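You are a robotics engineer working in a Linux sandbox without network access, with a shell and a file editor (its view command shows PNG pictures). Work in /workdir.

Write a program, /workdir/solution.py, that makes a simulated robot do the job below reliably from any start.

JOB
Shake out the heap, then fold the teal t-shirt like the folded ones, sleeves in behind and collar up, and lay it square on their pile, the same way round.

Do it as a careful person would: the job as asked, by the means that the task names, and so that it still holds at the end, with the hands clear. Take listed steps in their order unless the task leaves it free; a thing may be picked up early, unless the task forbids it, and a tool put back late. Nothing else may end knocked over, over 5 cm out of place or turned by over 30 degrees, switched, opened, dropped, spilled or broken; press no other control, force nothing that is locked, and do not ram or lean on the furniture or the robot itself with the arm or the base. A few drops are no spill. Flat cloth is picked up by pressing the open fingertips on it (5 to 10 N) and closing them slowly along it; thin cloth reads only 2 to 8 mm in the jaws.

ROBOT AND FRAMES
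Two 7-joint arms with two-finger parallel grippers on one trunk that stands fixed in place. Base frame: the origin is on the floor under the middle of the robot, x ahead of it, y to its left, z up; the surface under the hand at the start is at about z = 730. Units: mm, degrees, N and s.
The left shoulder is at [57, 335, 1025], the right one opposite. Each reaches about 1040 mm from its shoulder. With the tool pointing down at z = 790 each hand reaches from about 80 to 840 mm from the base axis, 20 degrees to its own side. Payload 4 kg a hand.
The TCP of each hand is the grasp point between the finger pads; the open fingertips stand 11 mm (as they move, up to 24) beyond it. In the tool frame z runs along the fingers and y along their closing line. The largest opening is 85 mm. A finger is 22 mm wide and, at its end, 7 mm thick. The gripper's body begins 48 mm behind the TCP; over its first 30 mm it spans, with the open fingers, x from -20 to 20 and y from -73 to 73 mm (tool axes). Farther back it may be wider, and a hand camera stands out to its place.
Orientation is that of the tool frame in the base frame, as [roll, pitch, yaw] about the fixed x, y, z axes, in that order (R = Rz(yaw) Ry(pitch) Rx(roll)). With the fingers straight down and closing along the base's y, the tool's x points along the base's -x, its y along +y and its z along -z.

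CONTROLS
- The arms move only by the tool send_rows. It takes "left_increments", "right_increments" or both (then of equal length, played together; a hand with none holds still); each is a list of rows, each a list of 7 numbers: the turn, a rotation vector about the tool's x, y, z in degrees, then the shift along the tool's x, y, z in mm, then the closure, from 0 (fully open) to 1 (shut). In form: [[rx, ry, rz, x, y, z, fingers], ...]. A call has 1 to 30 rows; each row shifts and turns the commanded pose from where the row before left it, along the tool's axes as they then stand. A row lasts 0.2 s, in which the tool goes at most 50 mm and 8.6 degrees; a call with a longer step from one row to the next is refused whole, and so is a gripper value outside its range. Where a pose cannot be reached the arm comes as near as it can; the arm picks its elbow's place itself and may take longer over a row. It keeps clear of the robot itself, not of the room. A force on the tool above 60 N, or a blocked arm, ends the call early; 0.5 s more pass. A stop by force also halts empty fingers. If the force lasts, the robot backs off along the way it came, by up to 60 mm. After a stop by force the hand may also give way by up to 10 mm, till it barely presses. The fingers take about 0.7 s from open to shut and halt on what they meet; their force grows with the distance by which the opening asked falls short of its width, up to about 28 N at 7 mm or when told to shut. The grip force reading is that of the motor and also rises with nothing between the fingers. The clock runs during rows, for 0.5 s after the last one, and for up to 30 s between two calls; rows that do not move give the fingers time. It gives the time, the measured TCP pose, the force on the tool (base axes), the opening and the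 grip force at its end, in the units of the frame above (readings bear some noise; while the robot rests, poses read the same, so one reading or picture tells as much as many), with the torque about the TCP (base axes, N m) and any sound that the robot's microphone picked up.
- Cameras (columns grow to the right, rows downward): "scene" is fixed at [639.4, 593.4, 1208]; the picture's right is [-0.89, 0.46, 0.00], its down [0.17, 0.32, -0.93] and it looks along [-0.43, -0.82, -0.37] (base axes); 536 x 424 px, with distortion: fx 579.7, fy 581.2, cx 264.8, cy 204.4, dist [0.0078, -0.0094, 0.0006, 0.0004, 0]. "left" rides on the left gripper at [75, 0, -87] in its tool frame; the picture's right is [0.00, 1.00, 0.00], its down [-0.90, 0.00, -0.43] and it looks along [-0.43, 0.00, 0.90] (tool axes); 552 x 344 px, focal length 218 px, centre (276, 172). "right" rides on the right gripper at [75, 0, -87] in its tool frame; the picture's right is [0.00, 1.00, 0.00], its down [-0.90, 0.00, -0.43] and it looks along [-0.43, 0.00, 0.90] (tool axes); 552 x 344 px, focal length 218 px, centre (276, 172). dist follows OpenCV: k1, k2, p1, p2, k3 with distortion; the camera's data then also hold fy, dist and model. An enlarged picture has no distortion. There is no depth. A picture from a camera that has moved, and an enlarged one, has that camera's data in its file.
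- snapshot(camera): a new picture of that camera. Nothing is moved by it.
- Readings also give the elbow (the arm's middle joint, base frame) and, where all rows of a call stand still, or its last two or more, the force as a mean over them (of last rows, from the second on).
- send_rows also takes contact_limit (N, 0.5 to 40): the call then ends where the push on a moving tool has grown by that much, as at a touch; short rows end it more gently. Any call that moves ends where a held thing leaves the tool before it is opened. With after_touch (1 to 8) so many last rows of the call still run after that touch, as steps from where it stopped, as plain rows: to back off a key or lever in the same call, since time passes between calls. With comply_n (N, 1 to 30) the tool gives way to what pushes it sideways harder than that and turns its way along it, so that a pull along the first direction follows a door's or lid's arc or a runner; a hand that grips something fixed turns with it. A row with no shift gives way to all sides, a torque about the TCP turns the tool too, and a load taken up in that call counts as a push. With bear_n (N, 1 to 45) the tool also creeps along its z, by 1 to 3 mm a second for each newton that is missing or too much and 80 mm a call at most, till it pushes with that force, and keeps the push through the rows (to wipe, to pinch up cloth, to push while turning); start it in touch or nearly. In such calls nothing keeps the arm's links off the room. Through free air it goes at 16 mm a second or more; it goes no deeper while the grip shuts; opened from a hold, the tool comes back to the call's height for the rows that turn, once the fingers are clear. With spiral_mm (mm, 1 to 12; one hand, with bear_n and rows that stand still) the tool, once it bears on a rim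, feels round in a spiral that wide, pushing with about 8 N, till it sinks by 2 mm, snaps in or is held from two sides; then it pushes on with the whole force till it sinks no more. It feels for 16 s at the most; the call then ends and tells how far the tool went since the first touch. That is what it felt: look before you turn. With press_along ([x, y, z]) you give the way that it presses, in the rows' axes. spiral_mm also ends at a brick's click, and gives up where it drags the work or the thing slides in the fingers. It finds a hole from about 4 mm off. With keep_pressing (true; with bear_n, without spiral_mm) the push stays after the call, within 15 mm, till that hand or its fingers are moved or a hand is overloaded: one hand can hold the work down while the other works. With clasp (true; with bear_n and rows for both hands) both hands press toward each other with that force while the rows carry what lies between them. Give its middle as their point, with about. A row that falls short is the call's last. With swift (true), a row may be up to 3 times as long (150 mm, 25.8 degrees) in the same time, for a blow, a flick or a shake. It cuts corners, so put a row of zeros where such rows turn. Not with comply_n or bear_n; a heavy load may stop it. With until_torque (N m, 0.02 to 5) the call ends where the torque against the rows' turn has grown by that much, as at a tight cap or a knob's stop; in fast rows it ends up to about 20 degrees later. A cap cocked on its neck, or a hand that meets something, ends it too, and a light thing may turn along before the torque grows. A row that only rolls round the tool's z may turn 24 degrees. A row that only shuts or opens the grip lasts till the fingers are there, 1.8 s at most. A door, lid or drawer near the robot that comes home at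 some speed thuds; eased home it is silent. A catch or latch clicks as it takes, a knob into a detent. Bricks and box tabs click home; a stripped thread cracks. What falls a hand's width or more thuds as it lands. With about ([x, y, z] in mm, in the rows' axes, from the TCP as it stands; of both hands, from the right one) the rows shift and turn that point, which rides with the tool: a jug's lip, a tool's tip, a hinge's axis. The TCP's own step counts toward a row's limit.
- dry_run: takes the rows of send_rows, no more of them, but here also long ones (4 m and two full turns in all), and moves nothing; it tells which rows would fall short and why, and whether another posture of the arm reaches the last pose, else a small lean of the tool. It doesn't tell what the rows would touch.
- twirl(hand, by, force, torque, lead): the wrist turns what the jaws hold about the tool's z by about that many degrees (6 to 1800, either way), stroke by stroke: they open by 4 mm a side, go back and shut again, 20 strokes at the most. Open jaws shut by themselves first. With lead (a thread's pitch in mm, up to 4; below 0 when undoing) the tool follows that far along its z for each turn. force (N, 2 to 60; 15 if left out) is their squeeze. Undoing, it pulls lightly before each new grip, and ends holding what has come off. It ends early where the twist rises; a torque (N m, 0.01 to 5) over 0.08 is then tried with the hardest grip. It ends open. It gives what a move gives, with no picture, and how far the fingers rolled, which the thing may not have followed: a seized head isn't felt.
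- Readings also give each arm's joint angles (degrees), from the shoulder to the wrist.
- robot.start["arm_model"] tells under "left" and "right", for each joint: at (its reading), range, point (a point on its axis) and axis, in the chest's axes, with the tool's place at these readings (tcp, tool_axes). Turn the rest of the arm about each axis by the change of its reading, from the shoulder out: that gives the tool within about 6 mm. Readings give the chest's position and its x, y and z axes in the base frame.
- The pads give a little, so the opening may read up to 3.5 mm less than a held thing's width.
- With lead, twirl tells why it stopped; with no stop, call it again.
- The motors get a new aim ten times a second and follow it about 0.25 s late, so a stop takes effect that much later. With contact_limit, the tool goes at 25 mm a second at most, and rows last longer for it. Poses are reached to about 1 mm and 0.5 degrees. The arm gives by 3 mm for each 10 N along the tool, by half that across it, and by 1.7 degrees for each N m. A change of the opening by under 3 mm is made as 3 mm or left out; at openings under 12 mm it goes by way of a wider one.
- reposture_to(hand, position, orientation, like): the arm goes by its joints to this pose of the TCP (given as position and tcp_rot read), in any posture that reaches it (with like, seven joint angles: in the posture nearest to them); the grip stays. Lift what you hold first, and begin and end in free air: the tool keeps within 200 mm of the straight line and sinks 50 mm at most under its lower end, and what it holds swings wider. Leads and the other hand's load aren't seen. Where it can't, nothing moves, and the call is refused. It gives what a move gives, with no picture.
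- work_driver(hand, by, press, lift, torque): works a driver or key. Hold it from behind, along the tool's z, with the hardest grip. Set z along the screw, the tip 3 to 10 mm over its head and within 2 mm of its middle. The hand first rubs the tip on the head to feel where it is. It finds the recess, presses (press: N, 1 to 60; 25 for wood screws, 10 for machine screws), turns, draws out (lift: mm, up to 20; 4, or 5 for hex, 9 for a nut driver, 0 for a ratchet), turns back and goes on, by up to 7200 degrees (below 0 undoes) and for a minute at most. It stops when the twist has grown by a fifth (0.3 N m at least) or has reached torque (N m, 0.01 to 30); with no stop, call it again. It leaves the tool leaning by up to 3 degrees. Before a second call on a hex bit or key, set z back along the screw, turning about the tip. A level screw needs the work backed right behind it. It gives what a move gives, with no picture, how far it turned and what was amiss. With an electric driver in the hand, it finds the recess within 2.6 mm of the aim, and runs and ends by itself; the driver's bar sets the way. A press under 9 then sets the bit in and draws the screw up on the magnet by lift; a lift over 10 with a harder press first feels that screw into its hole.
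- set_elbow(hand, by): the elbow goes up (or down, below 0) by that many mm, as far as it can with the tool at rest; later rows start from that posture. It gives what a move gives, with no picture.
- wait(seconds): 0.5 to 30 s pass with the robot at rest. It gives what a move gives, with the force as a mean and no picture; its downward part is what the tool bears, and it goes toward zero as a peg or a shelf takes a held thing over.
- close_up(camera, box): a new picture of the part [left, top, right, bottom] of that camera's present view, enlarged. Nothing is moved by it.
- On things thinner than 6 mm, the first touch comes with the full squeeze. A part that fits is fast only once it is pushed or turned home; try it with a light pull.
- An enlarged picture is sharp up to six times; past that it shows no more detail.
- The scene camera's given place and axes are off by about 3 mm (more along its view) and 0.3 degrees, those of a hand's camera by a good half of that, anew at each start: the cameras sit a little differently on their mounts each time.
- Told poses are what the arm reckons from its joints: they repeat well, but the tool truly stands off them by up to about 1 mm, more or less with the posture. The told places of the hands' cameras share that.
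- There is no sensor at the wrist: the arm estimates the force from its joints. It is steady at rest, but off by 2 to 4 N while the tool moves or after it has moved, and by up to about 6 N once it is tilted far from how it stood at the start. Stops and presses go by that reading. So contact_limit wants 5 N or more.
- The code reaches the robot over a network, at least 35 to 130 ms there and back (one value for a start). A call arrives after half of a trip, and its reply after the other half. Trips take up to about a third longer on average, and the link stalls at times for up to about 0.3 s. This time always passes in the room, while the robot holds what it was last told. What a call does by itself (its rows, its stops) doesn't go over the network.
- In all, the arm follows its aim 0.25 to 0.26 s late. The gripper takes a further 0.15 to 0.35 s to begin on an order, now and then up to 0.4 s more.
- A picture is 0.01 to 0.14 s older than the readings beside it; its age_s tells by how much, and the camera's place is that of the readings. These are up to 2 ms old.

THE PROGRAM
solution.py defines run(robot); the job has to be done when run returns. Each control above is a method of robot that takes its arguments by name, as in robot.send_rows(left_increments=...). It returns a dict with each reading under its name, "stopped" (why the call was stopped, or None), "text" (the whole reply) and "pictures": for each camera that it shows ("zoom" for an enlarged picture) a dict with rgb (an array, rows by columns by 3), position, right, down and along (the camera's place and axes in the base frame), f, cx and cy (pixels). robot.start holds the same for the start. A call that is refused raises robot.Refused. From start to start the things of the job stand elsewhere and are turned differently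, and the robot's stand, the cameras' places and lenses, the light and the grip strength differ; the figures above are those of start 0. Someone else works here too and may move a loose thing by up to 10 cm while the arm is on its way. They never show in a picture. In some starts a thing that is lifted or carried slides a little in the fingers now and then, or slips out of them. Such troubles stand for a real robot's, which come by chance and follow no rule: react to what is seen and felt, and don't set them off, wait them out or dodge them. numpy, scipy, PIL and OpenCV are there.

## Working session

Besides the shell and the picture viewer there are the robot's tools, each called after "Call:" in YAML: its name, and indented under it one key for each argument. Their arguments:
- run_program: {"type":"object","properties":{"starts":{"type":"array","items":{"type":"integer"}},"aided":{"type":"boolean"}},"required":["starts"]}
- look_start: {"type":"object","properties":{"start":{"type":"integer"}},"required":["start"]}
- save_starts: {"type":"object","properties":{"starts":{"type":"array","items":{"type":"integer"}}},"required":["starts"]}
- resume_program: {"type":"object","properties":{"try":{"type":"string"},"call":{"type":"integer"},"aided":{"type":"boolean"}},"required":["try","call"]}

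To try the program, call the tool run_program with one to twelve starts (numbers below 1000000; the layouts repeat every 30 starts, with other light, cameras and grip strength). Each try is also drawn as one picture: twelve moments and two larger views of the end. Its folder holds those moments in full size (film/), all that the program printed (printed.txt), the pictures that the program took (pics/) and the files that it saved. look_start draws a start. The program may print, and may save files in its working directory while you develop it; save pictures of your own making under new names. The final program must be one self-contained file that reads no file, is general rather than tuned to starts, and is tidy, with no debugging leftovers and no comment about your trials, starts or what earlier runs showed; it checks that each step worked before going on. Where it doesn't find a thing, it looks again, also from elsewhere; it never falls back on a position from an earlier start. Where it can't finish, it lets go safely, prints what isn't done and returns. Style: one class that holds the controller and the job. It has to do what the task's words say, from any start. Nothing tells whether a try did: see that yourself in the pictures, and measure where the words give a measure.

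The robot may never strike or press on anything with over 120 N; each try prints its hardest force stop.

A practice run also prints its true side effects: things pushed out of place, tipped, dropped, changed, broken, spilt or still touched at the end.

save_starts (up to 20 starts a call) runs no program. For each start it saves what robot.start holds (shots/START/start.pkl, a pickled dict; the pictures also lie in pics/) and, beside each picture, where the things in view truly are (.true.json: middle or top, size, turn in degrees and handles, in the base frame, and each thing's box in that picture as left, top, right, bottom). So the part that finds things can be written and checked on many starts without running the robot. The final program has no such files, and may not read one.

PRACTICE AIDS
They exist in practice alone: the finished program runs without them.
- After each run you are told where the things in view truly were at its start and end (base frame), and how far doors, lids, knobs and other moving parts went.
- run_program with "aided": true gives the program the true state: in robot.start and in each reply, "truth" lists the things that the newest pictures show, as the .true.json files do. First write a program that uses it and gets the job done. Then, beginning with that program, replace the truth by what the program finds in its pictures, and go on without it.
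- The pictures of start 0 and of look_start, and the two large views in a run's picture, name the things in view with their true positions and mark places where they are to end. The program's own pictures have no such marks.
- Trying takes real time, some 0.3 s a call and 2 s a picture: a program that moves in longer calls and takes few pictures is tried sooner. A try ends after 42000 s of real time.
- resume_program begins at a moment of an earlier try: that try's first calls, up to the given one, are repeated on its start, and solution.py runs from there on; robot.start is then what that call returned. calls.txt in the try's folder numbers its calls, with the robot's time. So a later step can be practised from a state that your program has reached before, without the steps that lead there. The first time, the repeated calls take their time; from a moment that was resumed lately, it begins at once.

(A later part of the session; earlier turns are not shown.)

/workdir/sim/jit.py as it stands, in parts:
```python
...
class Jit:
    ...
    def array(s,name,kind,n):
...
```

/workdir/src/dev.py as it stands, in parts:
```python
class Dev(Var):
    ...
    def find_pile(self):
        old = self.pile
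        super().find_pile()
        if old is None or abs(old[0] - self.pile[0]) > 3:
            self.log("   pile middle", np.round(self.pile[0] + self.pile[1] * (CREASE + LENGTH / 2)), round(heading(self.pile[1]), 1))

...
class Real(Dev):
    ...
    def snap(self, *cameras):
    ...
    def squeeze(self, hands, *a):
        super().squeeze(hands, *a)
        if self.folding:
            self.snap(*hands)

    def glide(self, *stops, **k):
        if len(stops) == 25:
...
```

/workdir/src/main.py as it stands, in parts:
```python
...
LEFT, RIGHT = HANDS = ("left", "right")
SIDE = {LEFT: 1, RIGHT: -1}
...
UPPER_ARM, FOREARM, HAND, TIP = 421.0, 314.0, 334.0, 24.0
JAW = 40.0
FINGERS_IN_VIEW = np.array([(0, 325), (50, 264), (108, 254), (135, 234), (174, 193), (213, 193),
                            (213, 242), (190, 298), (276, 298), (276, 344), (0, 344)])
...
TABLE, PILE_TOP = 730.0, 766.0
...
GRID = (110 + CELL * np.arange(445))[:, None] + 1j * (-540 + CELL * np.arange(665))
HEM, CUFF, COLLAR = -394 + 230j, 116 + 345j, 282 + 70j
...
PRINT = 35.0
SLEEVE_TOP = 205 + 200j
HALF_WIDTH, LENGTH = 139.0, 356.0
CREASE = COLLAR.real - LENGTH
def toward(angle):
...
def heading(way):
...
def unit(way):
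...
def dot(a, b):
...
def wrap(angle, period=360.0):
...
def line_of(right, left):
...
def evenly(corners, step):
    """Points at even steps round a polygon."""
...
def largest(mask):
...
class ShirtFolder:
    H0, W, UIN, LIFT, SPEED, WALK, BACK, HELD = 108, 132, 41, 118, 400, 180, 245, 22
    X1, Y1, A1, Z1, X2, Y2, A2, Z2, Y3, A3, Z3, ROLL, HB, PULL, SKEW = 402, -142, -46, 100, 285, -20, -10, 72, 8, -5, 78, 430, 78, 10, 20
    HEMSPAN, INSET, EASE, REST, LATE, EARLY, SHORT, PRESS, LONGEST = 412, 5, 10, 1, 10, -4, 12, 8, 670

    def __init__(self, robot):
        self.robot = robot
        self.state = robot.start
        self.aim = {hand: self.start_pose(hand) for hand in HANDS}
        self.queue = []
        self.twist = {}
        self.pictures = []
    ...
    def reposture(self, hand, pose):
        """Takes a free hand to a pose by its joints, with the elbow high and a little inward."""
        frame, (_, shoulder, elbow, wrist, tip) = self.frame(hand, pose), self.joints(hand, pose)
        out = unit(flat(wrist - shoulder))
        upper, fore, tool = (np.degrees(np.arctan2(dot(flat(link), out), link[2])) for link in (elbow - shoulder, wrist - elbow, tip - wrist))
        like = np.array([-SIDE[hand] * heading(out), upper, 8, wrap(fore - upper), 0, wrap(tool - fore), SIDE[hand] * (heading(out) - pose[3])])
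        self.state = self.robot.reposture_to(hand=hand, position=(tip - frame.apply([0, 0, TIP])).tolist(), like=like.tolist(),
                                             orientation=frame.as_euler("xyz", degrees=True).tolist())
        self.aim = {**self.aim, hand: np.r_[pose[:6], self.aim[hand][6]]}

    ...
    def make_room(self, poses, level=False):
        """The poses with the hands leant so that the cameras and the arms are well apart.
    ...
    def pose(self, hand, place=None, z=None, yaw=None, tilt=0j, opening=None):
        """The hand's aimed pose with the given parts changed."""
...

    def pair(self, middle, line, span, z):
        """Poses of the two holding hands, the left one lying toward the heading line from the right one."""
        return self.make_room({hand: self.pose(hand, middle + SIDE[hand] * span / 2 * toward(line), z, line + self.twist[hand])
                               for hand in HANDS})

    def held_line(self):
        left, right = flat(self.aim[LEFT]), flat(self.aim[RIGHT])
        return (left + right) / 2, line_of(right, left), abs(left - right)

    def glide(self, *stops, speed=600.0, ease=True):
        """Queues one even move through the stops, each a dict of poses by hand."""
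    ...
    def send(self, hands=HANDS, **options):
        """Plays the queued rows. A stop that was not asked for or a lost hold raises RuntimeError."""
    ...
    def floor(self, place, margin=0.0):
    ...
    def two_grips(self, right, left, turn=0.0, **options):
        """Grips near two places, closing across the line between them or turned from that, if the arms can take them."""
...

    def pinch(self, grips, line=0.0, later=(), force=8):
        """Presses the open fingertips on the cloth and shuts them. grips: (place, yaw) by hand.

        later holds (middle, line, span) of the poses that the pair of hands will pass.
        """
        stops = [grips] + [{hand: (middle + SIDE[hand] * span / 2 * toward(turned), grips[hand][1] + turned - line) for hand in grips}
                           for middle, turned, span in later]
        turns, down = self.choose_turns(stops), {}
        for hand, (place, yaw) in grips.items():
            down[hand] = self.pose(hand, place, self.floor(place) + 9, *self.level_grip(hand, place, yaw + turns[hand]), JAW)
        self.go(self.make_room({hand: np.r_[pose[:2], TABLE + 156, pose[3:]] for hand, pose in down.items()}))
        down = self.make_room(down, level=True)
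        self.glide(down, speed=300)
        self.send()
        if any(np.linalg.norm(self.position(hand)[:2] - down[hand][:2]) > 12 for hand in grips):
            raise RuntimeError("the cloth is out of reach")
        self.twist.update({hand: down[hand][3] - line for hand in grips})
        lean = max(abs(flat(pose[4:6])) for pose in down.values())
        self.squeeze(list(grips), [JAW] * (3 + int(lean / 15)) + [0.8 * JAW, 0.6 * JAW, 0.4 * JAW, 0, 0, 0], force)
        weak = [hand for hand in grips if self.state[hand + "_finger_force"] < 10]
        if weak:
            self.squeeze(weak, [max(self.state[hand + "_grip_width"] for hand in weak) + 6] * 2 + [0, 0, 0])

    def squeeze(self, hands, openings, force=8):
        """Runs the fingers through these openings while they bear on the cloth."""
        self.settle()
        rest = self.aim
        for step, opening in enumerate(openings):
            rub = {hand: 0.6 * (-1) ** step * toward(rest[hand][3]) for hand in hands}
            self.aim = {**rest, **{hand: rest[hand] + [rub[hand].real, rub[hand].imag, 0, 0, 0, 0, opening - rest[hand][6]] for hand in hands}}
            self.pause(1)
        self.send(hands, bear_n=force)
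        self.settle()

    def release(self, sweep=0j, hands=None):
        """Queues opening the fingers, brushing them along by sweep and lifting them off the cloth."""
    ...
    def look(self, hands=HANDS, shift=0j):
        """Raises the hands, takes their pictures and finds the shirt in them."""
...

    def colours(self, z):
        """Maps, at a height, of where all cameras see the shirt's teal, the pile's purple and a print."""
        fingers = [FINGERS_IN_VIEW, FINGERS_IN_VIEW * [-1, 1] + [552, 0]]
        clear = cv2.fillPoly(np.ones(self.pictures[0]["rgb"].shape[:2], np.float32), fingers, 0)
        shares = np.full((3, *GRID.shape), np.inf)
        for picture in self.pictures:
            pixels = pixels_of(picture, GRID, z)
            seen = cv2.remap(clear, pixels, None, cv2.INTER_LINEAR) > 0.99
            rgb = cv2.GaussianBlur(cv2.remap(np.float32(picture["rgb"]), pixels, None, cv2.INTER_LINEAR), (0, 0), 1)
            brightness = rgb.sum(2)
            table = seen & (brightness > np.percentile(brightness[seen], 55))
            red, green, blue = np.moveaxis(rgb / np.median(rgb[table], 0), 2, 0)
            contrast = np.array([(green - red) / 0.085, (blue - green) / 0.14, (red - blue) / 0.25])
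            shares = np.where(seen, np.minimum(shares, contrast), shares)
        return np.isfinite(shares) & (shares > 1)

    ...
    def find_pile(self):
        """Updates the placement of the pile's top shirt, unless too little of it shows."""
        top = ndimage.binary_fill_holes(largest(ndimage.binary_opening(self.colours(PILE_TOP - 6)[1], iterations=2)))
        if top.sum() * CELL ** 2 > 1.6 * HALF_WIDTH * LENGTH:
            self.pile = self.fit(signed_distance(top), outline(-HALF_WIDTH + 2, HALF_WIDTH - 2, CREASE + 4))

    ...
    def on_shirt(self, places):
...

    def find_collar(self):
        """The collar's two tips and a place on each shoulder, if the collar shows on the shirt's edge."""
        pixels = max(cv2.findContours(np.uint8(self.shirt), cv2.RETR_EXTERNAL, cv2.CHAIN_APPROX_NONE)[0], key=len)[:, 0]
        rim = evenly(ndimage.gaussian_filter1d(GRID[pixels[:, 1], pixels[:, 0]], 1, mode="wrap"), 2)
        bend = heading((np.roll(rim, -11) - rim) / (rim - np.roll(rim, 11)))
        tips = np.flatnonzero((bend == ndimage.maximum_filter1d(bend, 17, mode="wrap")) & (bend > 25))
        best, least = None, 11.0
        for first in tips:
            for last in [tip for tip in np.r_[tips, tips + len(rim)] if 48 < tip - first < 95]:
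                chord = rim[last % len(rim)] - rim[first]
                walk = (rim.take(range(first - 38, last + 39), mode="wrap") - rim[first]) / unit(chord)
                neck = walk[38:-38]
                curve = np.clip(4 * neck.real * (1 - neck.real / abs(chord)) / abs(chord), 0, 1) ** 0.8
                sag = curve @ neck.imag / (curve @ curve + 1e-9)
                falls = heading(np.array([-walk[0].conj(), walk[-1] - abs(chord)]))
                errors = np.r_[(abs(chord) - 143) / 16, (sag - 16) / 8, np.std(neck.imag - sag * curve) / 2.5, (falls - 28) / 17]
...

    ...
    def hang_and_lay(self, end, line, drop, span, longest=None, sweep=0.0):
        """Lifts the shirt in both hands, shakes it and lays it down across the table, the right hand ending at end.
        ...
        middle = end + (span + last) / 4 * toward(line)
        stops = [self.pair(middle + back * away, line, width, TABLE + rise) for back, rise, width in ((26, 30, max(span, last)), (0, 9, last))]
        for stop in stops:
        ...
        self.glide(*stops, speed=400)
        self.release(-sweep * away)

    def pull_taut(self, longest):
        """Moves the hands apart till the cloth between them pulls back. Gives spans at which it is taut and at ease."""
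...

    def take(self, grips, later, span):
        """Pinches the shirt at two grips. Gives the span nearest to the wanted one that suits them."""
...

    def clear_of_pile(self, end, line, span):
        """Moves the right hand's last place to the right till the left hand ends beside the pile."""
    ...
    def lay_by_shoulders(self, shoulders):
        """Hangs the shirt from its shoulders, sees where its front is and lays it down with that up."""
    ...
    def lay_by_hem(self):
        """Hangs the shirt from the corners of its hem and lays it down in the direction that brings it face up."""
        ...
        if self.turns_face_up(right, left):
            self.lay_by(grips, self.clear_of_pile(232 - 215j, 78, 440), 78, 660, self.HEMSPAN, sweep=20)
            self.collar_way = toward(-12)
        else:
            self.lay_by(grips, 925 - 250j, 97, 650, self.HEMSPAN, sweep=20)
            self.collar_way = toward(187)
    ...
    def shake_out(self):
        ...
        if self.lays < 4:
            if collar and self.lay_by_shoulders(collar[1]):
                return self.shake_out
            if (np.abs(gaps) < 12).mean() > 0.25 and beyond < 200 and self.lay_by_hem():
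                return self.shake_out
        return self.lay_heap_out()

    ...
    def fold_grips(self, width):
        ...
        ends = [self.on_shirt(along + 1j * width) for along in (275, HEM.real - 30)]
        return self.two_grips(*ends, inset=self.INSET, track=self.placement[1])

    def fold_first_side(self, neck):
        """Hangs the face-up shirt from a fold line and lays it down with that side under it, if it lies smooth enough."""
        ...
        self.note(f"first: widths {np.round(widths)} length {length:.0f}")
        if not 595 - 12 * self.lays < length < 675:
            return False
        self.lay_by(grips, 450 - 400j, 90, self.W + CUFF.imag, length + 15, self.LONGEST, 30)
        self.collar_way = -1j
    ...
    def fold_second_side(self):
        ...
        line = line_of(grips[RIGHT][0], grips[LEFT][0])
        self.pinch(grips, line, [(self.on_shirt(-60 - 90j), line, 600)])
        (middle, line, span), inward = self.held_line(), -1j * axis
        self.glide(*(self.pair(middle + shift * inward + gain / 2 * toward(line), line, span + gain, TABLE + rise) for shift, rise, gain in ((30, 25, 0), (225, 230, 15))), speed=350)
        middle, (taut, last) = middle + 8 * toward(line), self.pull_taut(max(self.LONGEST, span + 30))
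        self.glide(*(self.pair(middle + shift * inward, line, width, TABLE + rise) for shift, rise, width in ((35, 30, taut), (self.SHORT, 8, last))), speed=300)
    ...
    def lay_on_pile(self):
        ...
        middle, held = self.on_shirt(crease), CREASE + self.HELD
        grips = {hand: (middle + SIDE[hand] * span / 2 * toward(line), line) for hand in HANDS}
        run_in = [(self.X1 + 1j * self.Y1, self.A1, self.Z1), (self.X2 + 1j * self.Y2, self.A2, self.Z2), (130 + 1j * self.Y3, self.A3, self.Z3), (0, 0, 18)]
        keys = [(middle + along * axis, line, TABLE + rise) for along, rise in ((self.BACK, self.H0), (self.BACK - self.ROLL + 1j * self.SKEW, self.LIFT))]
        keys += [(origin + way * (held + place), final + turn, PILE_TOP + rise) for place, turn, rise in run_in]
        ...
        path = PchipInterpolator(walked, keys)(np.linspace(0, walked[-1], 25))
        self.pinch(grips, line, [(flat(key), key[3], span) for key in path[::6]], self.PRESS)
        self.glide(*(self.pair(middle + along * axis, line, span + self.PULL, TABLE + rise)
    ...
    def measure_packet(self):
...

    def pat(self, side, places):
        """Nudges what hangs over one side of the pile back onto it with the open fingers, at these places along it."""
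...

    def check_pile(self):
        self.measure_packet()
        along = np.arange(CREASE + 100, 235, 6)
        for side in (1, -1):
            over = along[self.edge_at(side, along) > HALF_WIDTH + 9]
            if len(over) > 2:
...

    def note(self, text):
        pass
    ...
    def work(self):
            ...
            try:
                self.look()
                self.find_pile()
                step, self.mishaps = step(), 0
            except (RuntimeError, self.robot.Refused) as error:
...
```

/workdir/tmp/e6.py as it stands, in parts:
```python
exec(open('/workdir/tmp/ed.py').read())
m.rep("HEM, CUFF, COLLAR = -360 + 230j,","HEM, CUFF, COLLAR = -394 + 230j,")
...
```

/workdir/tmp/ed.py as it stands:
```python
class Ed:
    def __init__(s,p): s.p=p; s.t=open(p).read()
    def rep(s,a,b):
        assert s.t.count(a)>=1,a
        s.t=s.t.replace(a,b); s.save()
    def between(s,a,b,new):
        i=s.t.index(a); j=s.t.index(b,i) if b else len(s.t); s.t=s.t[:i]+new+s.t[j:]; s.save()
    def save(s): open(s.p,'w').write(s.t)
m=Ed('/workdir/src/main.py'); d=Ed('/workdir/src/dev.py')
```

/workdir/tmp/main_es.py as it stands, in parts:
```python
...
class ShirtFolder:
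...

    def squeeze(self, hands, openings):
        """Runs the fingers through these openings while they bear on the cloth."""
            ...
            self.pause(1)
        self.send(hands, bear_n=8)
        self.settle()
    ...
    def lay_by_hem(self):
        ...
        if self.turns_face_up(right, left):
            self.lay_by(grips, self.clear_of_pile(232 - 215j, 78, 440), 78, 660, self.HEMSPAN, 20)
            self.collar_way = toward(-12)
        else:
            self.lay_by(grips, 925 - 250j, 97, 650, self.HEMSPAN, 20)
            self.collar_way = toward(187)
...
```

```bash
cd /workdir/sim; cat three.py; sed -n 20,38p robot.py; sed -n 57,116p robot.py; sed -n 259,276p robot.py; grep -n "def __init__" -A12 cloth.py | head -40; cat par.sh; ls heaps | head -30
```

```text
from go import *
sys.path.insert(0,'/workdir'); from tile import tile
def shot(r,c,txt,f=520,size=380):
    sc=r.scene; r.scene=lambda skip=None:(r.c.x,r.c.T,np.zeros((1,3)))
    im=r.view([c[0]-1,c[1],1500],[c[0],c[1],740],f,size,size); r.scene=sc
    cv2.putText(im,txt,(3,14),0,.45,(0,255,255),1); return im
BASE={k:v for k,v in vars(G['ShirtFolder']).items() if k.isupper()}
def run(n,bend,first,last,par={},ims=None,show=(2,3),cloth={}):
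    "steps first..last-1; states are cached after each step"
    for k,v in {**BASE,**par}.items(): setattr(G['ShirtFolder'],k,v)
    def prep(r,s):
        r.lay_flat(np.array([565,-45])+r.rs.uniform(-15,15,2),88+r.rs.uniform(-4,4),n%2==0); step=s.fold_first_side
        name=lambda k:f'/workdir/sim/heaps/s{n}_{bend}_{k}.pkl'
        if first:
            x,s.placement=pickle.load(open(name(first-1),'rb')); r.c.set(x); step=[0,s.fold_second_side,s.fold_in_half,s.lay_on_pile][first]
        for k in range(first,last):
            s.look(); s.find_pile()
            try: step=step()
            except RuntimeError as e: print('  X',e); s.put_down()
            s.send(); r.wait(1); pickle.dump((r.c.x,s.placement),open(name(k),'wb'))
            if k in show: ims.append(shot(r,r.c.x.mean(0) if k<3 else r.pile,f'{n} b{bend} s{k} {list(par.values())}',520 if k>1 else 370))
            if step is None: break
    return episode(n,film=True,prep=prep,heap=False,cloth=dict(bend=bend,**cloth))
if __name__=='__main__':
    ims=[]
    for a in eval(sys.argv[1]): run(*a,ims=ims,show=eval(os.environ.get('SHOW','(2,3)')))
    tile(ims,sys.argv[2] if len(sys.argv)>2 else '/workdir/tmp/a.png',int(os.environ.get('COLS',5)))
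class Robot:
    Refused=Refused; every=30
    def __init__(s,n,layers=None,cloth=None,slip=0.,shove=False,heap=True,out=None):
        s.rs=rs=np.random.RandomState(n); s.n=n; s.out=out; s.layers=layers; s.slip=slip; s.shove=shove
        st=pickle.load(open(f'/workdir/shots/{n%30}/start.pkl','rb')); s.arm={h:Arm(h) for h in HANDS}
        s.q={h:np.array(st[h+'_joint angles']) for h in HANDS}; s.p={}; s.R={}
        for h in HANDS:
            s.q[h]=s.arm[h].ik(s.q[h],np.array(st[h+'_position']),Rot.from_euler('xyz',st[h+'_tcp_rot'],degrees=True).as_matrix())[0]
            s.p[h],s.R[h]=s.arm[h].fk(s.q[h])[:2]
        s.w={h:85. for h in HANDS}; s.g={h:0. for h in HANDS}; s.hold={h:None for h in HANDS}; s.push={h:0. for h in HANDS}; s.tried={h:False for h in HANDS}
        s.t=0; s.awake=0; s.quiet=0; s.warn=[]; s.film=[]; s.calls=0
        s.c=c=Cloth(**(cloth or {})); s.pile=np.array(PILES[n%30],float); c.set_pile(s.pile[:2],s.pile[2])
        s.tex=[np.full((800,800,3),(46,88,88),np.uint8) for _ in range(2)]; emblem(s.tex[0],400,400+35)
        s.ptex=np.zeros((400,400,3),np.uint8); o=np.array([(0,-179),(136,-179),(136,143),(84,161),(70,173),(40,156),(0,150)])
        cv2.fillPoly(s.ptex,[np.vstack([o,o[::-1]*[-1,1]])+200],(78,50,112)); emblem(s.ptex,200,200-65)
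        s.cast={h:np.array([1+rs.uniform(-.08,.2),1,1+rs.uniform(-.15,.08)])*rs.uniform(.8,1.2) for h in HANDS}
        s.err={h:(rs.randn(3)*1.0,Rot.from_rotvec(rs.randn(3)*0.1,degrees=True).as_matrix()) for h in HANDS}
        if heap: s.make_heap()
        s.start=s.reply(); s.start['arm_model']=st['arm_model']; s.start['pictures']={'scene':{k:(np.array(v,float) if isinstance(v,list) else v) for k,v in st['pictures']['scene'].items()}}
    def hits(s,p):
        c=s.c; x=c.x; a,b,d=(x[c.T[:,i],:2]-p[:2] for i in range(3)); cr=lambda u,v:u[:,0]*v[:,1]-u[:,1]*v[:,0]
        w=np.stack([cr(b,d),cr(d,a),cr(a,b)],1); w/=w.sum(1,keepdims=True)+1e-9; k=np.where((w>=0).all(1))[0]
        z=(x[c.T[k],2]*w[k]).sum(1); uv=(c.uv[c.T[k]]*w[k][...,None]).sum(1); o=np.argsort(-z); return z[o],uv[o]
    def ground(s,p):
        a=np.radians(s.pile[2]); d=p[:2]-s.pile[:2]
        return 768. if abs(d@[np.cos(a),np.sin(a)])<176 and abs(d@[-np.sin(a),np.cos(a)])<139 else 730.
    def tips(s,h,p,R): return [p+R@[0,k*(s.w[h]/2+3.5),ext(s.w[h])] for k in(-1,1)]
    def depth(s,h,p,R):
        if p[2]>850: return -99.
        if s.hold[h]: return max(s.ground(t)+s.hold[h]['floor']-t[2] for t in s.tips(h,p,R))
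        return max(s.ground(t)+min(16,2.2*(s.hits(t)[0]<t[2]+60).sum())-t[2] for t in s.tips(h,p,R))
    def repin(s): s.c.pin(np.concatenate([g['idx'] for g in s.hold.values() if g]+[np.zeros(0,int)]))
    def grab(s,h):
        c=s.c; p,R,w=s.p[h],s.R[h],s.w[h]; tips=s.tips(h,p,R); m=(tips[0]+tips[1])/2; s.tried[h]=True
        if s.push[h]<1.0 and m[2]<s.ground(m)+25: s.note(f'{h} closes without pressing')
        if abs(tips[0][2]-tips[1][2])>4: s.note(f'{h} tips not level {tips[0][2]-tips[1][2]:.0f}')
        y=R[:,1]*[1,1,0]; y/=np.linalg.norm(y); F=np.stack([np.cross(y,[0,0,1]),y,[0,0,1]],1); L=(c.x-m)@F
        ok=(np.abs(L[:,0])<14)&(np.abs(L[:,1])<w/2+8)&(L[:,2]<70)&(L[:,2]>(-22 if s.push[h]>=1 else 0))
        if s.layers:
            uv=np.vstack([s.hits(t)[1][:s.layers] for t in(m,*tips)])
            ok&=np.linalg.norm(c.uv[:,None]-uv[None],axis=2).min(1)<w/2+22 if len(uv) else False
        if not any(len(s.hits(t)[0]) for t in (m*.3+tips[0]*.7,m*.3+tips[1]*.7,*tips)): ok[:]=False
        for g in s.hold.values():
            if g: ok[g['idx']]=False
        idx=np.where(ok)[0]
        if len(idx):
            n=max(1,len(s.hits(m)[0])); s.hold[h]=dict(idx=idx,L=L[idx],F=R.T@F,w0=w,end=min(4+1.5*n,14.),floor=min(2.2*n,9),base=s.ground(m)-m[2]+2); s.repin()
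            if s.out and not os.environ.get('Q'): print(f'      ({h} took uv',sorted({tuple(int(a) for a in (v/40).round()*40) for v in c.uv[idx]})[:6],')')
    def targets(s):
        out=[]
        for h,g in s.hold.items():
            if not g: continue
            L=g['L'].copy(); half=g['w0']/2+4; t=np.clip((g['w0']-s.w[h])/(g['w0']-g['end']),0,1); k=1-t*(1-6.5/half)
            a=np.abs(L[:,1]); y=np.sign(L[:,1])*(np.minimum(a,half)*k+np.maximum(a-half,0)); up=np.maximum(half-a,0)*np.sqrt(1-k*k)*.85
            hgt=L[:,2]-g['base']; L[:,1]=y+np.sign(L[:,1])*t*np.minimum(hgt,20)*.35; L[:,2]+=up-t*np.maximum(hgt-14,0)*.4
            p,R=s.p[h],s.R[h]; out.append(p+R[:,2]*ext(s.w[h])+L@(R@g['F']).T)
        return np.vstack(out) if out else None
    def tick(s,goal):
        c=s.c; k=0; x=c.x; lo,hi=x.min(0)-60,x.max(0)+60
        for h in HANDS:
            if h in goal:
                p,R=goal[h]; s.p[h]=s.p[h]+(p-s.p[h])*.2; s.R[h]=R
            want=85*(1-s.g[h]); g=s.hold[h]; want=max(want,g['end'] if g else 0); d=np.clip(want-s.w[h],-120*TICK,120*TICK)
            if d<-.05 and not g and not s.tried[h] and s.p[h][2]<s.ground(s.p[h])+50 and s.depth(h,s.p[h],s.R[h])>-4: s.grab(h)
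            if d>.05 or s.p[h][2]>830: s.tried[h]=False
            s.w[h]+=d
            if g and d>0 and s.w[h]>g['end']+(7 if s.push[h]<1 else g['w0']-g['end']-2): s.hold[h]=None; s.repin(); s.quiet=0
            if g and s.slip and s.p[h][2]>900 and s.rs.rand()<s.slip*TICK: s.hold[h]=None; s.repin(); s.quiet=0; s.tried[h]=True; s.lost=True; s.note(h+' SLIP')
            if (s.p[h]>lo-[80,80,300]).all() and (s.p[h]<hi+[80,80,0]).all():
                z=s.R[h][:,2]; c.CA[k,:3]=s.p[h]-z*75-c.Z0; c.CB[k,:3]=-z*220; c.CR[k]=40; k+=1
                if s.w[h]>80 and not s.hold[h]:
                    for t in s.tips(h,s.p[h],s.R[h]): c.CA[k,:3]=t-z*4-c.Z0; c.CB[k,:3]=-z*50; c.CR[k]=14; k+=1; s.quiet=0 if t[2]<800 else s.quiet
        c.N[5]=k
        if any(s.hold.values()): s.quiet=0
        if s.quiet<25:
            v=c.advance(27,s.targets()); s.awake+=TICK
            s.quiet=s.quiet+1 if v<40 or np.abs(c.x-x).mean()<0.04 else s.quiet+0.15
        s.t+=TICK
        if s.out and s.quiet<25 and int(s.t/TICK+.5)%s.every==0: s.frame()
    def judge(s):
        c=s.c; x=c.x; a=np.radians(s.pile[2]); U=np.array([[np.cos(a),np.sin(a)],[-np.sin(a),np.cos(a)]]); L=(x[:,:2]-s.pile[:2])@U.T
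        lo,hi=L.min(0),L.max(0); neck=(s.where([0,240])[:2]-s.pile[:2])@U.T; edges=np.array([lo[0]+179,hi[0]-173,lo[1]+136,hi[1]-136])
        z,uv=s.hits(s.where([0,35])); c.f['normals'](); front=(np.abs(c.uv[:,0])<110)&(c.uv[:,1]>-30); up=c.NR[front,2].mean()
        top=np.mean([np.linalg.norm(s.hits(x[k]+1e-3)[1][:1]-c.uv[k])<15 for k in np.where(front&(np.arange(len(x))>=c.nb))[0]])
        m=np.zeros((600,600),'u1')
        for t in c.T: cv2.fillConvexPoly(m,(L[t]+300).astype('i4'),1)
        side=lambda k:np.array([np.where(r)[0][[0,-1]] for r in k if r.any()] or [[0,0]])
        e=side(m[int(lo[1])+330:int(hi[1])+270])[:,0]; f=side(m.T[int(lo[0])+325:int(hi[0])+255]); wob=max(np.ptp(e),*np.ptp(f,axis=0))
        ok=np.abs(edges).max()<22 and abs(edges[1]-edges[0])<22 and abs(edges[3]-edges[2])<22 and abs(neck[1])<20 and neck[0]>100 and up>.9 and top>.97 and wob<=20 and not any(s.hold.values())
        return dict(ok=bool(ok),edges=edges.round().tolist(),neck=neck.round().tolist(),up=round(float(up),2),top=round(float(top),2),wob=int(wob),zmax=int(x[:,2].max()),t=int(s.t),awake=int(s.awake),calls=s.calls)
    def profile(s,c0=None,ang=None):
        c=s.c; a=np.radians(s.pile[2] if ang is None else ang); U=np.array([[np.cos(a),np.sin(a)],[-np.sin(a),np.cos(a)]]); L=(c.x[:,:2]-(s.pile[:2] if c0 is None else c0))@U.T
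        m=np.zeros((900,900),'u1')
        for t in c.T: cv2.fillConvexPoly(m,(L[t]+450).astype('i4'),1)
        lo,hi=L[:,0].min(),L[:,0].max(); ks=np.linspace(lo+20,hi-60,8).astype(int)+450
        e=np.array([np.where(m[:,k])[0][[0,-1]]-450 for k in ks])
        return f'x {lo:.0f}..{hi:.0f} R {e[:,0].tolist()} L {e[:,1].tolist()} z {np.percentile(c.x[:,2],[90,100]).round().tolist()}'
211:    def __init__(s,bend=9.,mu=0.7,mu_table=0.6,mu_pile=0.7,k=900.,half=HALF):
212-        s.uv,s.T,s.nb=mesh(20,half); uv,T=s.uv,s.T; nv=len(uv); ed={}
213-        for t in T:
214-            for i in range(3): ed.setdefault(tuple(sorted((t[i],t[(i+1)%3]))),[]).append(t[(i+2)%3])
215-        E=np.array(list(ed)); s.E=E=E[spread(E,nv)]
216-        B=np.array([[*e,*o] for e,o in ed.items() if len(o)==2]); s.B=B=B[spread(B,nv)]
217-        cr=lambda a,b:np.abs(a[:,0]*b[:,1]-a[:,1]*b[:,0]); cot=lambda a,b:(a*b).sum(1)/cr(a,b)
218-        x0,x1,x2,x3=uv[B.T]; e=x1-x0
219-        c1,c2,c3,c4=cot(e,x2-x0),cot(e,x3-x0),cot(-e,x2-x1),cot(-e,x3-x1); A=(cr(e,x2-x0)+cr(e,x3-x0))/2
220-        K=np.stack([c3+c4,c1+c2,-c1-c3,-c2-c4],1)/np.sqrt(A)[:,None]
221-        area=cr(uv[T[:,1]]-uv[T[:,0]],uv[T[:,2]]-uv[T[:,0]]).sum()/2; s.area=area
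222-        z=(uv[:,0]*.8+uv[:,1]*.6)**2/2; K*=np.sqrt(area/((K*z[B]).sum(1)**2).sum())
223-        s.m=0.15/nv; s.K=K; s.kb=0.15*9810/area*bend**3*s.DT**2/s.m; s.k=k; s.ae=s.m/(k*s.DT**2)
#!/bin/bash
# par.sh script listA listB
cd /workdir/sim; export Q=1
python3 $1 "$2" /workdir/tmp/b.png > /workdir/tmp/o0 2>&1 &
python3 $1 "$3" /workdir/tmp/c.png > /workdir/tmp/o1 2>&1; wait; (head -22 /workdir/tmp/o0; head -22 /workdir/tmp/o1) | cut -c1-200
cd ..; python3 -c "
import cv2,numpy as np
a,b=cv2.imread('tmp/b.png'),cv2.imread('tmp/c.png'); w=max(a.shape[1],b.shape[1])
cv2.imwrite('tmp/a.png',np.vstack([np.pad(i,((0,0),(0,w-i.shape[1]),(0,0))) for i in (a,b)]))"
16.npy
17.npy
3.npy
9.npy
strip10_13_.pkl
strip10_9_.pkl
strip11_13_.pkl
strip11_9_.pkl
```

```bash
cd /workdir; cp src/main.py tmp/main_v5.py; python3 - <<'E'
exec(open('/workdir/tmp/ed.py').read())
# elbow
m.rep("""        like = np.array([-SIDE[hand] * heading(out), upper, 8, wrap(fore - upper), 0, wrap(tool - fore), SIDE[hand] * (heading(out) - pose[3])])
""","""        bend = wrap(fore - upper)
        like = np.array([-SIDE[hand] * heading(out), upper, 8, bend, min(bend - 50, 0), wrap(tool - fore), SIDE[hand] * (heading(out) - pose[3])])
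""")
# pile guard
m.between("    def pair(self","    def held_line",'''    def pair(self, middle, line, span, z):
        """Poses of the two holding hands, the left one lying toward the heading line from the right one.

        A hand that comes near the pile stays above it.
        """
        places = {hand: middle + SIDE[hand] * span / 2 * toward(line) for hand in HANDS}
        return self.make_room({hand: self.pose(hand, place, max(z, self.floor(place, 50) + 8), line + self.twist[hand])
                               for hand, place in places.items()})

''')
m.between("        stops = [self.pair(middle + back * away, line, width","        self.release(-sweep * away)",'''        self.glide(*(self.pair(middle + back * away, line, width, TABLE + rise)
                     for back, rise, width in ((26, 30, max(span, last)), (0, 9, last))), speed=400)
''')
# pinch
m.rep("def pinch(self, grips, line=0.0, later=(), force=8):","def pinch(self, grips, line=0.0, later=(), layered=()):")
m.rep("""        later holds (middle, line, span) of the poses that the pair of hands will pass.
""","""        later holds (middle, line, span) of the poses that the pair of hands will pass.
        The hands in layered try again, farther in, while they hold only the top layer.
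""")
m.between("        self.squeeze(list(grips), [JAW] * (3","    def squeeze",'''        closing = [JAW] * (3 + int(lean / 15)) + [0.8 * JAW, 0.6 * JAW, 0.4 * JAW, 0, 0, 0]
        self.squeeze(list(grips), closing)
        for _ in range(3):
            thin = [hand for hand in layered if self.state[hand + "_grip_width"] + self.state[hand + "_finger_force"] / 50 < TWO_LAYERS]
            if thin:
                self.squeeze(thin, [JAW] * 4)
                for shift, rise in ((0, 14), (self.STEP, 0), (0, -10)):
                    self.glide({hand: self.aim[hand] + [*-SIDE[hand] * shift * np.cos(np.radians([line, line - 90])), rise, 0, 0, 0, 0] for hand in thin}, ease=False)
                self.send()
                self.squeeze(thin, closing)
        weak = [hand for hand in grips if self.state[hand + "_finger_force"] < (self.WEAK if hand in layered else 10)]
        if weak:
            self.squeeze(weak, [max(self.state[hand + "_grip_width"] for hand in weak) + 6] * 2 + [0, 0, 0])

''')
m.rep("def squeeze(self, hands, openings, force=8):","def squeeze(self, hands, openings):")
m.rep("bear_n=force","bear_n=8")
m.rep("JAW = 40.0\n","JAW, TWO_LAYERS = 40.0, 3.85\n")
m.rep("SLEEVE_TOP = 205 + 200j\n","")
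m.rep("HEMSPAN, INSET, EASE, REST, LATE, EARLY, SHORT, PRESS, LONGEST = 412, 5, 10, 1, 10, -4, 12, 8, 670",
      "HEMSPAN, INSET, EASE, REST, LATE, EARLY, SHORT, STRETCH, DEEP, STEP, WEAK, BIAS, A4, Y4 = 412, 5, 10, 1, 10, -4, 12, 55, 9, 10, 3, 0, 0, 0")
m.between("    def take(self","    def clear_of_pile",'''    def take(self, grips, later, span, layered=()):
        """Pinches the shirt at two grips. Gives the span nearest to the wanted one that suits them."""
        self.pinch(grips, line_of(grips[RIGHT][0], grips[LEFT][0]), [(middle, line, span) for middle, line in later], layered)
        self.lays += 1
        return np.clip(span, *(self.held_line()[2] + np.array([-40, 70]))) + self.EARLY

    def lay_by(self, grips, end, line, drop, span, sweep, fold=False):
        """Takes the shirt at two grips and lays it down anew. For a fold it is held by both layers and drawn taut."""
        middle = end + span / 2 * toward(line)
        span = self.take(grips, [(middle + along * np.sign(600 - end.real), line) for along in (0, drop)], span, [LEFT] * fold)
        held = self.held_line()[2]
        self.hang_and_lay(end, line, drop, held + 11 if fold else span, fold and held + self.STRETCH, sweep)

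''')
m.rep("660, self.HEMSPAN, sweep=20)","660, self.HEMSPAN, 20)"); m.rep("650, self.HEMSPAN, sweep=20)","650, self.HEMSPAN, 20)")
m.rep("self.W + CUFF.imag, length + 15, self.LONGEST, 30)","self.W + CUFF.imag, length, 30, fold=True)")
m.between("        return self.two_grips(*ends","    def fold_first_side",'''        grips = self.two_grips(*ends, inset=self.INSET, track=self.placement[1])
        return grips and {**grips, LEFT: (grips[LEFT][0] + self.DEEP * self.placement[1], grips[LEFT][1])}

''')
m.rep("if not 595 - 12 * self.lays < length < 675:","if not 586 - 12 * self.lays < length < 666:")
m.rep("[(self.on_shirt(-60 - 90j), line, 600)])","[(self.on_shirt(-60 - 90j), line, 600)], [LEFT])")
m.rep("self.pull_taut(max(self.LONGEST, span + 30))","self.pull_taut(span + self.STRETCH)")
# last stage
m.between("        grips = {hand: (middle + SIDE[hand] * span / 2 * toward(line), line) for hand in HANDS}","        keys = [(middle + along",'''        line += self.BIAS
        grips = {hand: (middle + SIDE[hand] * span / 2 * toward(line), line) for hand in HANDS}
        run_in = [(self.X1 + 1j * self.Y1, self.A1, self.Z1), (self.X2 + 1j * self.Y2, self.A2, self.Z2), (130 + 1j * self.Y3, self.A3, self.Z3), (1j * self.Y4, self.A4, 18)]
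''')
m.rep("for key in path[::6]], self.PRESS)","for key in path[::6]], HANDS)\n        span = self.held_line()[2]")
m.between("    def pat(self","    def note(",'''    def check_pile(self):
        self.measure_packet()
        return None

''')
# pile + top edge
m.rep("top = ndimage.binary_fill_holes(largest(ndimage.binary_opening(self.colours(PILE_TOP - 6)[1], iterations=2)))",
      "top = ndimage.binary_closing(largest(self.colours(PILE_TOP - 6)[1]), iterations=5)\n        top = ndimage.binary_opening(ndimage.binary_fill_holes(top), iterations=2)")
m.between("    def find_collar(self)","        best, least = None",'''    def rim(self, reach, least):
        """Points round the shirt at steps of 2 mm, its bend there over so many steps, and its corners that bend more than least."""
        pixels = max(cv2.findContours(np.uint8(self.shirt), cv2.RETR_EXTERNAL, cv2.CHAIN_APPROX_NONE)[0], key=len)[:, 0]
        rim = evenly(ndimage.gaussian_filter1d(GRID[pixels[:, 1], pixels[:, 0]], 1, mode="wrap"), 2)
        bend = heading((np.roll(rim, -reach) - rim) * (rim - np.roll(rim, reach)).conj())
        return rim, bend, np.flatnonzero((bend == ndimage.maximum_filter1d(bend, 3 * reach // 2 + 1, mode="wrap")) & (bend > least))

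    def find_top_edge(self):
        """A place on each shoulder, if the shirt's edge runs in one arch from cuff to cuff."""
        rim, _, tips = self.rim(22, 62)
        for first, last in zip(tips, np.r_[tips[1:], tips[:1] + len(rim)]):
            walk = rim.take(range(first, last + 1), mode="wrap")
            arch = dot(walk - walk[0], -1j * unit(walk[-1] - walk[0]))
            if 670 < 2 * len(walk) < 840 and 70 < arch[len(walk) // 2] < 205 and arch.min() > -12:
                return walk[[65, -65]]
        return None

    def find_collar(self):
        """The collar's two tips and a place on each shoulder, if the collar shows on the shirt's edge."""
        rim, bend, tips = self.rim(11, 25)
''')
m.rep("""            if (np.abs(gaps) < 12).mean() > 0.25 and beyond < 200 and self.lay_by_hem():
                return self.shake_out
""","""            if (np.abs(gaps) < 12).mean() > 0.25 and beyond < 200 and self.lay_by_hem():
                return self.shake_out
""")
m.rep("""            if collar and self.lay_by_shoulders(collar[1]):
""","""            shoulders = collar[1] if collar else self.find_top_edge()
            if shoulders is not None and self.lay_by_shoulders(shoulders):
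""")
m.rep("""                self.look()
                self.find_pile()
                step,""","""                self.survey()
                step,""")
m.rep("""    def colours(self, z):""",'''    def survey(self):
        """Finds the shirt and the pile, looking from other places too if one of them does not show."""
        for shift in (0j, 140 + 0j, 60 + 120j):
            try:
                self.look(HANDS, shift)
            except RuntimeError:
                continue
            self.find_pile()
            if self.pile:
                return
        raise RuntimeError("the shirt or the pile is not in view")

    def colours(self, z):''')
d.rep("if old is None or abs(old[0] - self.pile[0]) > 3:","if self.pile and (old is None or abs(old[0] - self.pile[0]) > 3):")
d.rep("""        if self.folding:
            self.snap(*hands)

""","""
""")
E
python3 tmp/col2.py none; cd sim; R='(12,{},dict(bend=%d,mu=%s,mu_table=%s,mu_pile=%s),2)'; python3 - <<'E' > /workdir/tmp/l
a=[(12,{},dict(bend=b,mu=m,mu_table=t,mu_pile=p),2) for b in (9,13) for m,t,p in ((.7,.6,.7),(.4,.6,.7),(1.,.6,.7),(.7,.9,1.),(.7,.4,1.),(.4,.4,.4))]
print(a[:6]); print(a[6:])
E
./par.sh op.py "$(sed -n 1p /workdir/tmp/l)" "$(sed -n 2p /workdir/tmp/l)"
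```

```text
{'ok': 84, 'miss': 13, 'false': 3, 'hidden': 27}
 18.4 12 x -183..181 R [-135, -140, -145, -142, -141, -138, -134, -124] L [131, 134, 138, 138, 135, 134, 135, 137] z [796.0, 817.0] [] [9, 0.7, 0.6, 0.7] 2
 24.9 12 x -182..181 R [-136, -141, -138, -136, -135, -132, -129, -112] L [131, 139, 144, 140, 135, 135, 141, 142] z [797.0, 820.0] [] [9, 0.4, 0.6, 0.7] 2
 23.0 12 x -183..178 R [-122, -129, -134, -141, -141, -140, -140, -122] L [131, 135, 137, 138, 136, 134, 133, 139] z [799.0, 830.0] [] [9, 1.0, 0.6, 0.7] 2
 22.7 12 x -181..180 R [-135, -134, -143, -136, -130, -123, -124, -110] L [134, 138, 138, 138, 137, 137, 137, 138] z [798.0, 820.0] [] [9, 0.7, 0.9, 1.0] 2
 21.4 12 x -181..181 R [-128, -131, -133, -133, -132, -130, -122, -126] L [124, 133, 127, 131, 132, 133, 132, 139] z [801.0, 822.0] [] [9, 0.7, 0.4, 1.0] 2
 18.7 12 x -186..180 R [-135, -134, -139, -142, -144, -143, -127, -127] L [127, 136, 130, 128, 132, 131, 133, 135] z [796.0, 819.0] [] [9, 0.4, 0.4, 0.4] 2
 15.8 12 x -183..182 R [-138, -142, -143, -139, -138, -139, -134, -121] L [132, 134, 138, 137, 131, 130, 134, 136] z [797.0, 820.0] [] [13, 0.7, 0.6, 0.7] 2
 17.4 12 x -184..185 R [-133, -138, -136, -137, -138, -137, -135, -126] L [128, 132, 129, 132, 133, 132, 134, 139] z [797.0, 821.0] [] [13, 0.4, 0.6, 0.7] 2
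 17.2 12 x -183..181 R [-138, -135, -130, -132, -133, -132, -134, -117] L [126, 128, 134, 137, 135, 133, 132, 133] z [798.0, 817.0] [] [13, 1.0, 0.6, 0.7] 2
 21.4 12 x -181..181 R [-138, -138, -140, -141, -141, -141, -142, -116] L [131, 133, 136, 140, 138, 138, 137, 141] z [796.0, 820.0] [] [13, 0.7, 0.9, 1.0] 2
 21.9 12 x -182..181 R [-141, -145, -149, -151, -150, -147, -148, -128] L [126, 129, 129, 129, 129, 130, 128, 131] z [799.0, 823.0] [] [13, 0.7, 0.4, 1.0] 2
 16.3 12 x -187..181 R [-136, -136, -138, -139, -138, -140, -144, -142] L [128, 129, 131, 133, 134, 131, 127, 131] z [797.0, 823.0] [] [13, 0.4, 0.4, 0.4] 2
```

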